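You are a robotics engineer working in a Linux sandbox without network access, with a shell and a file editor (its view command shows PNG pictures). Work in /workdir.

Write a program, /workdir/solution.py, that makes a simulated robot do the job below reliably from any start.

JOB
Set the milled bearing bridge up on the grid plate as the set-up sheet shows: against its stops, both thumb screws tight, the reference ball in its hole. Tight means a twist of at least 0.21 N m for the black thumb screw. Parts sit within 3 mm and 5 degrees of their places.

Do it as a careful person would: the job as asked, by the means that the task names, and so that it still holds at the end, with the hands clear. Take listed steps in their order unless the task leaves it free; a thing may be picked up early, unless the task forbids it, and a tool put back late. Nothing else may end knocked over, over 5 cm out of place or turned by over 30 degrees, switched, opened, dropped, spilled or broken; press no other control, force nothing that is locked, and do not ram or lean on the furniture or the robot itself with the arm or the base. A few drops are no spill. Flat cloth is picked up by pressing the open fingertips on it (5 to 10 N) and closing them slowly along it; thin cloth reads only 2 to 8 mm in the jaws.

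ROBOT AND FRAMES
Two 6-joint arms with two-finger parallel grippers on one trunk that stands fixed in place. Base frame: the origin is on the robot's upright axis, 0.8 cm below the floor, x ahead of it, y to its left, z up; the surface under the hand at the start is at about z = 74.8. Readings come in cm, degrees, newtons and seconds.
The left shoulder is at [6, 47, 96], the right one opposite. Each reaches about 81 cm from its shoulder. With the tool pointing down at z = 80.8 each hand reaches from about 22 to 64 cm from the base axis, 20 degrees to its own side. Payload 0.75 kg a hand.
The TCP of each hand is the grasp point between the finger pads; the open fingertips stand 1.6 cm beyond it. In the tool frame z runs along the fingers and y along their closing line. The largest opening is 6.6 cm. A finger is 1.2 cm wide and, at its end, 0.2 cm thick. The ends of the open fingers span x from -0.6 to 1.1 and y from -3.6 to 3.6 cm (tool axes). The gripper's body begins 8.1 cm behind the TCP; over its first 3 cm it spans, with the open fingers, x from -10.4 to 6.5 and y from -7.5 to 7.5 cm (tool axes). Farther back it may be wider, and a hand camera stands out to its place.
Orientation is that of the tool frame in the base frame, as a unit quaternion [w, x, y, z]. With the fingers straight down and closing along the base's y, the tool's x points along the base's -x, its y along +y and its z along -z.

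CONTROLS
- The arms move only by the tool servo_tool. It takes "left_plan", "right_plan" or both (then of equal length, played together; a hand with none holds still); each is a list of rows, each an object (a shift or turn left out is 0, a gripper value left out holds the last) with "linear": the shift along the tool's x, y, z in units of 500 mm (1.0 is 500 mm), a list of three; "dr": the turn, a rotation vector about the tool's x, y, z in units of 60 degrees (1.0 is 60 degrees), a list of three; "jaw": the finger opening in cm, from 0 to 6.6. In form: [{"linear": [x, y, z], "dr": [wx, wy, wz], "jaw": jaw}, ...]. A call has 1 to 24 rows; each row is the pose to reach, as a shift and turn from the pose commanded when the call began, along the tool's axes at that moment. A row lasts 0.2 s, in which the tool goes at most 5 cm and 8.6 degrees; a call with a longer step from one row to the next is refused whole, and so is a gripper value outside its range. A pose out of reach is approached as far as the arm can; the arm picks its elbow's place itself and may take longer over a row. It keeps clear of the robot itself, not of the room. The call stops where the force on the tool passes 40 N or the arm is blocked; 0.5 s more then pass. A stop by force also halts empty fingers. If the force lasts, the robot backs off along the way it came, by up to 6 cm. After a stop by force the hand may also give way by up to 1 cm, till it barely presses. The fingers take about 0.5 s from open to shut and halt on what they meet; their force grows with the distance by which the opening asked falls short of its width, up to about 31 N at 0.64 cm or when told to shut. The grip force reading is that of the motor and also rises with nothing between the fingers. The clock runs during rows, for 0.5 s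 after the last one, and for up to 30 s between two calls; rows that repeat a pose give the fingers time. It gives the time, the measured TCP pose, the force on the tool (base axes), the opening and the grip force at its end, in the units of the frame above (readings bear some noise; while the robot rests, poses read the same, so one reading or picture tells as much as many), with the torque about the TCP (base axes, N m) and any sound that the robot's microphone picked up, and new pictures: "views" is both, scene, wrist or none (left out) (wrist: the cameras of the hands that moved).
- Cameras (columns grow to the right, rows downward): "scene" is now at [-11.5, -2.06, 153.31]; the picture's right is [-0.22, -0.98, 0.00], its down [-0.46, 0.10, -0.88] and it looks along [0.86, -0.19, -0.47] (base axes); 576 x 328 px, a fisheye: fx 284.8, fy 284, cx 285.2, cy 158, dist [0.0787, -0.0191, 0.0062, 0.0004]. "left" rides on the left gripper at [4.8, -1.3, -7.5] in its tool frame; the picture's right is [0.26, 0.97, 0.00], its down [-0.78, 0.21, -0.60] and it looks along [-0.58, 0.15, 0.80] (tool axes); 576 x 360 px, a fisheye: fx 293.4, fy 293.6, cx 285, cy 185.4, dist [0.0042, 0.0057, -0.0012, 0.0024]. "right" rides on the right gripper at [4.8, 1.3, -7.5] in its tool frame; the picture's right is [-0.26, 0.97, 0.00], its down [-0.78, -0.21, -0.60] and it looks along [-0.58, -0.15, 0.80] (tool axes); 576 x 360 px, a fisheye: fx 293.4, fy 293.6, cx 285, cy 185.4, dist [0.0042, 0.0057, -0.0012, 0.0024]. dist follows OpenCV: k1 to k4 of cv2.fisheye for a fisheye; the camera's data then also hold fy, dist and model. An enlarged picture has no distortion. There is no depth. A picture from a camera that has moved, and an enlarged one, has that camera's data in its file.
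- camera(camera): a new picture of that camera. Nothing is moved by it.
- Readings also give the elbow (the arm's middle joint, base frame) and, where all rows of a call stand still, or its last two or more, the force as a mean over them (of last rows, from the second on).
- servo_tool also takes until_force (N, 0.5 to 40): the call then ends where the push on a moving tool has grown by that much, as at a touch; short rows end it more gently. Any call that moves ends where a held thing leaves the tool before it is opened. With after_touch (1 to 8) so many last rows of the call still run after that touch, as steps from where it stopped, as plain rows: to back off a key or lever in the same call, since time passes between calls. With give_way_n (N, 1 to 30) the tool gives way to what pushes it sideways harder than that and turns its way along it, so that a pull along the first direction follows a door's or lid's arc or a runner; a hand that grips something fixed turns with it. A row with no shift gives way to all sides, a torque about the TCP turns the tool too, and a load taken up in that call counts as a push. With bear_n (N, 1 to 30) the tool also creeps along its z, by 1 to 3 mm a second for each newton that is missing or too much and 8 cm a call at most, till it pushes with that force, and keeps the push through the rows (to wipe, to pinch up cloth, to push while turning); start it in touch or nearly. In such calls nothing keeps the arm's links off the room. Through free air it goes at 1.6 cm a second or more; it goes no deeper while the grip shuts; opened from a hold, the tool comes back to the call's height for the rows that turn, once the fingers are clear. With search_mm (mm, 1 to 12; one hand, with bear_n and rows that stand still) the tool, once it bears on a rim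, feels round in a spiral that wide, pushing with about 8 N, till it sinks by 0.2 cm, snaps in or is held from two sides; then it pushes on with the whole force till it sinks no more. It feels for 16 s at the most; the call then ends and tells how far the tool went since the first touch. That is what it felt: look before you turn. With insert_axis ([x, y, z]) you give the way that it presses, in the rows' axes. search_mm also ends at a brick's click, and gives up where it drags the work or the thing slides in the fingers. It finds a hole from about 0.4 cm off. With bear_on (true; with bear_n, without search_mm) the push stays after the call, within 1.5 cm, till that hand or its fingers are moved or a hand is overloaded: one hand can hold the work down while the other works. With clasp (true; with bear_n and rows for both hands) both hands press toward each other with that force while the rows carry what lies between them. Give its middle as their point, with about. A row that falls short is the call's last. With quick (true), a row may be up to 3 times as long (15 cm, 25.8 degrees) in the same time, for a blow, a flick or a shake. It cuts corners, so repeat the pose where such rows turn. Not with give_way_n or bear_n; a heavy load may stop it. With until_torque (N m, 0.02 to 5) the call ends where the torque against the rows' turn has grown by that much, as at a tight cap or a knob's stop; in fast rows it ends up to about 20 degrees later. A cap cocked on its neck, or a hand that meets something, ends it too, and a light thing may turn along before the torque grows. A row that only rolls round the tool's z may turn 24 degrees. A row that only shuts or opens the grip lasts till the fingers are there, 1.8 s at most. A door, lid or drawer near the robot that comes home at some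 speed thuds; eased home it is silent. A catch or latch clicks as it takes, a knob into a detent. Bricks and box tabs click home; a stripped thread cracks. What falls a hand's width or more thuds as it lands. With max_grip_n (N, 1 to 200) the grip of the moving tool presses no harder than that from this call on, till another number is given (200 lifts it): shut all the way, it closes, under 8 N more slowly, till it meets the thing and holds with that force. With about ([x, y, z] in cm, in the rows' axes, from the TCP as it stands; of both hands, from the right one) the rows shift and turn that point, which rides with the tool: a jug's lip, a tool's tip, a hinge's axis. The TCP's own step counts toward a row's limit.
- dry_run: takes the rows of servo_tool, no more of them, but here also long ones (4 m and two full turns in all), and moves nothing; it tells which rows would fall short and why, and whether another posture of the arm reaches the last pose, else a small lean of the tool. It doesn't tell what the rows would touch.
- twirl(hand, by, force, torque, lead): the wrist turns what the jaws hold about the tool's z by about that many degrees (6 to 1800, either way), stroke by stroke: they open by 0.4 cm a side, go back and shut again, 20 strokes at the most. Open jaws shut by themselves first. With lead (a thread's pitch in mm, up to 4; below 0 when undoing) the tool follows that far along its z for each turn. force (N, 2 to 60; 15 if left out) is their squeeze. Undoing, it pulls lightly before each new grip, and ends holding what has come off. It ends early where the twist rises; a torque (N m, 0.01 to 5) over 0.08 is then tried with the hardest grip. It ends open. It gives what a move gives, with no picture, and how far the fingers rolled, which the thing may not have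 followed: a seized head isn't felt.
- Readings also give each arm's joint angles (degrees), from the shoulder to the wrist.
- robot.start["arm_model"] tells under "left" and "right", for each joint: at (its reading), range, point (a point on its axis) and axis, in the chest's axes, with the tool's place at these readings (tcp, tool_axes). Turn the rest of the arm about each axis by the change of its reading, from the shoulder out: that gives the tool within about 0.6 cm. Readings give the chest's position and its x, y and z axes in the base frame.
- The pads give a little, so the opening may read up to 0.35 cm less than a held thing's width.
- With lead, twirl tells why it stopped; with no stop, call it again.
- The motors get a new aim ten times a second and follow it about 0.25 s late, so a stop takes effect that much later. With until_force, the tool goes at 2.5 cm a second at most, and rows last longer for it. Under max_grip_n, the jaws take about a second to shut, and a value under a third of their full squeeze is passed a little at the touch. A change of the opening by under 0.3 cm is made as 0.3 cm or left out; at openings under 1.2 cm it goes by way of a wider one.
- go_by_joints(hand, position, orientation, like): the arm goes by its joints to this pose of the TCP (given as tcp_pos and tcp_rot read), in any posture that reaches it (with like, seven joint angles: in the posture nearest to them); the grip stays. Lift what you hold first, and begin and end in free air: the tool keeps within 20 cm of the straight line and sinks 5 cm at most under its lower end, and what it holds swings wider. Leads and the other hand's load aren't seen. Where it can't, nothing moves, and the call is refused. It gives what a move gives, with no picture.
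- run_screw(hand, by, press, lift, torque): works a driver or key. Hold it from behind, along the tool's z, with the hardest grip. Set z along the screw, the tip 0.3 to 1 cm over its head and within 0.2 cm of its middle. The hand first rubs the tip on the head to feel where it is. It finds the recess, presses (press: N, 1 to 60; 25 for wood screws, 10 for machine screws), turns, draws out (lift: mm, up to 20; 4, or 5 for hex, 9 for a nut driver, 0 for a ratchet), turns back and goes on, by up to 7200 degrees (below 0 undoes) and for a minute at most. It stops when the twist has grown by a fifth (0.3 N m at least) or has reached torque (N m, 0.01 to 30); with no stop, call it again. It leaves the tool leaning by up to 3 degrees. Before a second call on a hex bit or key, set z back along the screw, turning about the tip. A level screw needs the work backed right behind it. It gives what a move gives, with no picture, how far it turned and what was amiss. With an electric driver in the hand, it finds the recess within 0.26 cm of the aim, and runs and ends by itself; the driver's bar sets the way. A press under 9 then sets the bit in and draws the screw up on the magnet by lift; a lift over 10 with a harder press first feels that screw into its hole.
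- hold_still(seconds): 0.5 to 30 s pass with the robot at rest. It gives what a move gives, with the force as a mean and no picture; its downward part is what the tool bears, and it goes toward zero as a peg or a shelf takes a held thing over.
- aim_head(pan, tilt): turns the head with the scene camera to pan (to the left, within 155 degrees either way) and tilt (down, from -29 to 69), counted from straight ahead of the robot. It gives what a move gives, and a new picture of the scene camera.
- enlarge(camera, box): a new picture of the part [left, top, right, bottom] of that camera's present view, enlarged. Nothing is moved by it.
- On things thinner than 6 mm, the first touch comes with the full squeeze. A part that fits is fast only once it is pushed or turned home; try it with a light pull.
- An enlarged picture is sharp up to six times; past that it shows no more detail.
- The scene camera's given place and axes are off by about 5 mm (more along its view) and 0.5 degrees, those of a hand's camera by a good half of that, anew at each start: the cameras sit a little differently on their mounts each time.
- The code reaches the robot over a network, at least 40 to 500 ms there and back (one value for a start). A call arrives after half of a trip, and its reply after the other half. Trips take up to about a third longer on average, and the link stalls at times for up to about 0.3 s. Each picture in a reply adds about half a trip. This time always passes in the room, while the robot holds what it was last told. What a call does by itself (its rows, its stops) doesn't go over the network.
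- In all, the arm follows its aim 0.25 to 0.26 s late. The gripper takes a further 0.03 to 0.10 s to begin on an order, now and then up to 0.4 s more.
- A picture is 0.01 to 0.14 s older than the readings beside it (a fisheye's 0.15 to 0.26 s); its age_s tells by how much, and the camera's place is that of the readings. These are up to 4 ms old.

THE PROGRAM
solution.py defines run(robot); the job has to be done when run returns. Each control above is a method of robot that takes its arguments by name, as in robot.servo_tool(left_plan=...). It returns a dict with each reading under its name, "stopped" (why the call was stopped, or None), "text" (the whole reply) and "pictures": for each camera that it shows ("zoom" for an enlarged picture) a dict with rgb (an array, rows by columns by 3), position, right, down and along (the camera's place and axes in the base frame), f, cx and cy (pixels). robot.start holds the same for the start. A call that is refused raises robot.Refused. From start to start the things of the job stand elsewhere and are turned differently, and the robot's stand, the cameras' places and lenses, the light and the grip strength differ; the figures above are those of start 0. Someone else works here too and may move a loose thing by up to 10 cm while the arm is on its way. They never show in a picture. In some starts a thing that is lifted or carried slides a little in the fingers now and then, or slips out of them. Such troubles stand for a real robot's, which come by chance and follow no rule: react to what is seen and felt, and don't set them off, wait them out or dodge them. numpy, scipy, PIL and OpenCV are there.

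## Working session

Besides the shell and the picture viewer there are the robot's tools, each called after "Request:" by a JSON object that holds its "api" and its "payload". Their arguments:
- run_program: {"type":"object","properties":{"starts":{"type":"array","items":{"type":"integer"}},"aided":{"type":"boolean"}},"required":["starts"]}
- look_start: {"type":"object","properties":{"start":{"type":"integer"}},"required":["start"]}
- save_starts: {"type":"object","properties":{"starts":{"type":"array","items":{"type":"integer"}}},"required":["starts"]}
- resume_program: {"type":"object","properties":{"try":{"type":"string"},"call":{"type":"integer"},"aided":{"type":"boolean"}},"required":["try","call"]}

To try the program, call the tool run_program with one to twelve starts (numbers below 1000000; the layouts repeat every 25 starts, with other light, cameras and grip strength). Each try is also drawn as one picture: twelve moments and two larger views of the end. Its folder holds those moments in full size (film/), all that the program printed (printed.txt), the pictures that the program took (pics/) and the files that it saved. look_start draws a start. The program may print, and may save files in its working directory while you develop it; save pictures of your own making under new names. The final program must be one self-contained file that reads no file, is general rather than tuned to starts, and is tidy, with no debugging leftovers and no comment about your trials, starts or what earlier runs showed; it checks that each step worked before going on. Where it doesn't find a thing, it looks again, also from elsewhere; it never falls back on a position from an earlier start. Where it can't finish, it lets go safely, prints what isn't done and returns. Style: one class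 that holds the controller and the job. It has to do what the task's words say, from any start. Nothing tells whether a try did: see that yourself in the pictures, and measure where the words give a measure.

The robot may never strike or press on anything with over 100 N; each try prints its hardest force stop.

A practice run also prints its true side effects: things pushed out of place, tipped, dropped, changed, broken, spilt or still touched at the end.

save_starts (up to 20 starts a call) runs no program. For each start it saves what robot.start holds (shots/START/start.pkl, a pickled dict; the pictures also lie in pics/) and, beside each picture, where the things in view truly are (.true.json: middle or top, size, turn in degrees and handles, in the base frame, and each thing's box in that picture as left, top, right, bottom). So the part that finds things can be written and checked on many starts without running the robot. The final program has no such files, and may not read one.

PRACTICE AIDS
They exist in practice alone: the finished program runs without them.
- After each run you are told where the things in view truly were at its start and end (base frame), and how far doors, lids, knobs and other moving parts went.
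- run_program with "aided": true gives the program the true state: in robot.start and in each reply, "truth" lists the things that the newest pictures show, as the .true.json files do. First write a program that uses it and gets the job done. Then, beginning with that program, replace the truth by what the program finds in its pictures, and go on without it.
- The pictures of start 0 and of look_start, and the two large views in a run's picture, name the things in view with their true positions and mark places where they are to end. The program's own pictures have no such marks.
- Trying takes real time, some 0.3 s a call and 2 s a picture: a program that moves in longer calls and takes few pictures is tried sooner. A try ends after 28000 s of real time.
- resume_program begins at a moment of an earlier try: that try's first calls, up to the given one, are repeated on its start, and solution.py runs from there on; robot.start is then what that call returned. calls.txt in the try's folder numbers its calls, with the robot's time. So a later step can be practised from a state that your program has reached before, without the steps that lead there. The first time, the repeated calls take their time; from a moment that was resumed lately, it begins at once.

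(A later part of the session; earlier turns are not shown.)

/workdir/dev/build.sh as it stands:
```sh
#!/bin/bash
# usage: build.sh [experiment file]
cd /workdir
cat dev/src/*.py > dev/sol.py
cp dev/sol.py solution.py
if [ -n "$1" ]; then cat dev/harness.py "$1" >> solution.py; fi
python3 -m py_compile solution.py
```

Request:
{"api": "run_program", "payload": {"starts": [637,537,699,658], "aided": true}}

```text
start 637: the program ran to its end; ended at 1060 s after 498 calls; force stops 0; side effects: none; picture: runs/071_start637/film.png
truly, at the start (base frame, cm): blue support middle [58.5, -12.9, 75.7], turned -126.0 degrees; red stop pin middle [56.1, -16.3, 76.7], turned -126.0 degrees; red stop pin middle [62.4, -15.7, 76.7], turned -126.0 degrees; blue support middle [60.0, -19.1, 75.7], turned -126.0 degrees; reference ball middle [55.0, -25.9, 77.7], turned -126.0 degrees; milled bearing bridge middle [21.1, -56.7, 75.1], turned -123.0 degrees; yellow clamp middle [27.8, -61.6, 76.8], turned -126.0 degrees; yellow clamp middle [32.2, -64.8, 76.8], turned -126.0 degrees; black thumb screw middle [21.2, -70.8, 77.6], turned -126.0 degrees; black thumb screw middle [25.5, -74.0, 77.6], turned -126.0 degrees; leaflet middle [52.3, -77.3, 86.7], turned -129.0 degrees
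truly, at the end (base frame, cm): blue support middle [39.9, -39.3, 75.9], turned 155.0 degrees; red stop pin middle [46.6, -40.4, 76.9], turned -174.0 degrees; red stop pin middle [43.4, -34.4, 76.9], turned 174.0 degrees; blue support middle [38.8, -45.9, 75.9], turned 144.0 degrees; red stop pin middle [41.3, -47.7, 76.9], turned 167.0 degrees; reference ball middle [40.2, -54.3, 77.9], turned 164.0 degrees; milled bearing bridge middle [41.1, -41.9, 79.0], turned -126.0 degrees; yellow clamp middle [36.6, -48.9, 77.0], turned 55.0 degrees; yellow clamp middle [46.3, -35.6, 77.0], turned -125.0 degrees; black thumb screw middle [37.1, -48.3, 78.4], turned -110.0 degrees; black thumb screw middle [45.9, -36.2, 78.4], turned -40.0 degrees; leaflet middle [52.3, -77.3, 86.7], turned -129.0 degrees

start 537: the program ran to its end; ended at 1127 s after 534 calls; force stops 0; side effects: none; picture: runs/071_start537/film.png
truly, at the start (base frame, cm): blue support middle [58.5, -12.9, 75.8], turned -126.0 degrees; red stop pin middle [56.1, -16.3, 76.7], turned -126.0 degrees; blue support middle [53.6, -19.7, 75.8], turned -126.0 degrees; red stop pin middle [62.4, -15.7, 76.7], turned -126.0 degrees; blue support middle [60.0, -19.1, 75.8], turned -126.0 degrees; red stop pin middle [57.5, -22.5, 76.7], turned -126.0 degrees; reference ball middle [55.0, -25.9, 77.7], turned -126.0 degrees; milled bearing bridge middle [21.1, -56.7, 75.1], turned -123.0 degrees; yellow clamp middle [27.8, -61.6, 76.8], turned -126.0 degrees; yellow clamp middle [32.2, -64.8, 76.8], turned -126.0 degrees; set-up sheet middle [79.0, -39.7, 86.8], turned -122.0 degrees; leaflet middle [52.3, -77.3, 86.8], turned -129.0 degrees
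truly, at the end (base frame, cm): blue support middle [39.9, -39.3, 75.9], turned 153.0 degrees; red stop pin middle [41.4, -47.8, 77.0], turned 144.0 degrees; red stop pin middle [43.5, -34.4, 77.0], turned -179.0 degrees; red stop pin middle [46.7, -40.5, 77.0], turned -171.0 degrees; reference ball middle [40.2, -54.3, 77.9], turned -169.0 degrees; milled bearing bridge middle [41.2, -42.1, 79.1], turned -126.0 degrees; yellow clamp middle [36.7, -48.9, 77.0], turned 53.0 degrees; yellow clamp middle [46.3, -35.6, 77.0], turned -125.0 degrees; black thumb screw middle [37.1, -48.3, 78.4], turned -116.0 degrees; black thumb screw middle [45.9, -36.2, 78.4], turned -68.0 degrees; leaflet middle [52.3, -77.3, 86.8], turned -129.0 degrees

start 699: the program ran to its end; ended at 1636 s after 680 calls; force stops 2, the hardest at 40 N; side effects: none; picture: runs/071_start699/film.png
truly, at the start (base frame, cm): red stop pin middle [60.7, 17.9, 77.6], turned -81.0 degrees; blue support middle [61.3, 13.8, 76.7], turned -81.0 degrees; red stop pin middle [62.0, 9.6, 77.6], turned -81.0 degrees; reference ball middle [62.6, 5.5, 78.6], turned -81.0 degrees; milled bearing bridge middle [52.4, -39.7, 76.0], turned -82.0 degrees; yellow clamp middle [68.2, -39.0, 77.8], turned -81.0 degrees; yellow clamp middle [73.5, -38.2, 77.8], turned -81.0 degrees; black thumb screw middle [69.8, -50.3, 78.6], turned -81.0 degrees; black thumb screw middle [75.2, -49.5, 78.6], turned -81.0 degrees
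truly, at the end (base frame, cm): blue support middle [61.2, -14.7, 76.9], turned -138.0 degrees; red stop pin middle [60.3, -8.7, 77.9], turned -142.0 degrees; red stop pin middle [66.8, -10.8, 77.9], turned -149.0 degrees; reference ball middle [71.8, -25.2, 78.8], turned -142.0 degrees; milled bearing bridge middle [64.0, -15.7, 80.0], turned -82.0 degrees; yellow clamp middle [65.5, -23.9, 78.0], turned 101.0 degrees; yellow clamp middle [63.1, -7.5, 78.0], turned -81.0 degrees; black thumb screw middle [63.2, -8.3, 79.4], turned -94.0 degrees; black thumb screw middle [65.5, -23.1, 79.4], turned -68.0 degrees

start 658: the program ran to its end; ended at 2230 s after 611 calls; force stops 1, the hardest at 41 N; side effects: none; picture: runs/071_start658/film.png
truly, at the start (base frame, cm): blue support middle [56.9, -13.2, 76.6], turned -127.0 degrees; red stop pin middle [54.4, -16.5, 77.6], turned -127.0 degrees; blue support middle [51.8, -19.9, 76.6], turned -127.0 degrees; red stop pin middle [60.8, -16.1, 77.6], turned -127.0 degrees; blue support middle [58.2, -19.4, 76.6], turned -127.0 degrees; red stop pin middle [55.7, -22.8, 77.6], turned -127.0 degrees; reference ball middle [53.1, -26.1, 78.6], turned -127.0 degrees; milled bearing bridge middle [17.1, -53.1, 76.0], turned -133.0 degrees; yellow clamp middle [25.0, -61.1, 77.7], turned -127.0 degrees; yellow clamp middle [29.3, -64.4, 77.7], turned -127.0 degrees; black thumb screw middle [18.2, -70.1, 78.5], turned -127.0 degrees; black thumb screw middle [22.4, -73.4, 78.5], turned -127.0 degrees; leaflet middle [39.2, -76.4, 87.7], turned -125.0 degrees
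truly, at the end (base frame, cm): blue support middle [37.7, -39.1, 76.8], turned -82.0 degrees; red stop pin middle [38.8, -47.5, 77.8], turned -155.0 degrees; blue support middle [41.9, -38.5, 76.8], turned -145.0 degrees; red stop pin middle [41.3, -34.4, 77.8], turned -97.0 degrees; blue support middle [36.4, -45.7, 76.8], turned -96.0 degrees; red stop pin middle [44.3, -40.4, 77.8], turned -106.0 degrees; reference ball middle [53.1, -26.1, 78.6], turned -127.0 degrees; milled bearing bridge middle [17.1, -53.1, 76.0], turned -133.0 degrees; yellow clamp middle [25.0, -61.1, 77.7], turned -127.0 degrees; yellow clamp middle [29.3, -64.4, 77.7], turned -127.0 degrees; black thumb screw middle [18.2, -70.1, 78.5], turned -127.0 degrees; black thumb screw middle [22.4, -73.4, 78.5], turned -127.0 degrees; leaflet middle [39.2, -76.4, 87.7], turned -125.0 degrees
Traceback (most recent call last):
  File "solution.py", line 1824, in steps
    job.step(SHEET[k][0],SHEET[k][2]); checkpoint(job,k)
    ~~~~~~~~^^^^^^^^^^^^^^^^^^^^^^^^^
  File "solution.py", line 1677, in step
    raise RuntimeError(f"no {kind} was found that a hand can bring to its place")
RuntimeError: no bridge was found that a hand can bring to its place
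```

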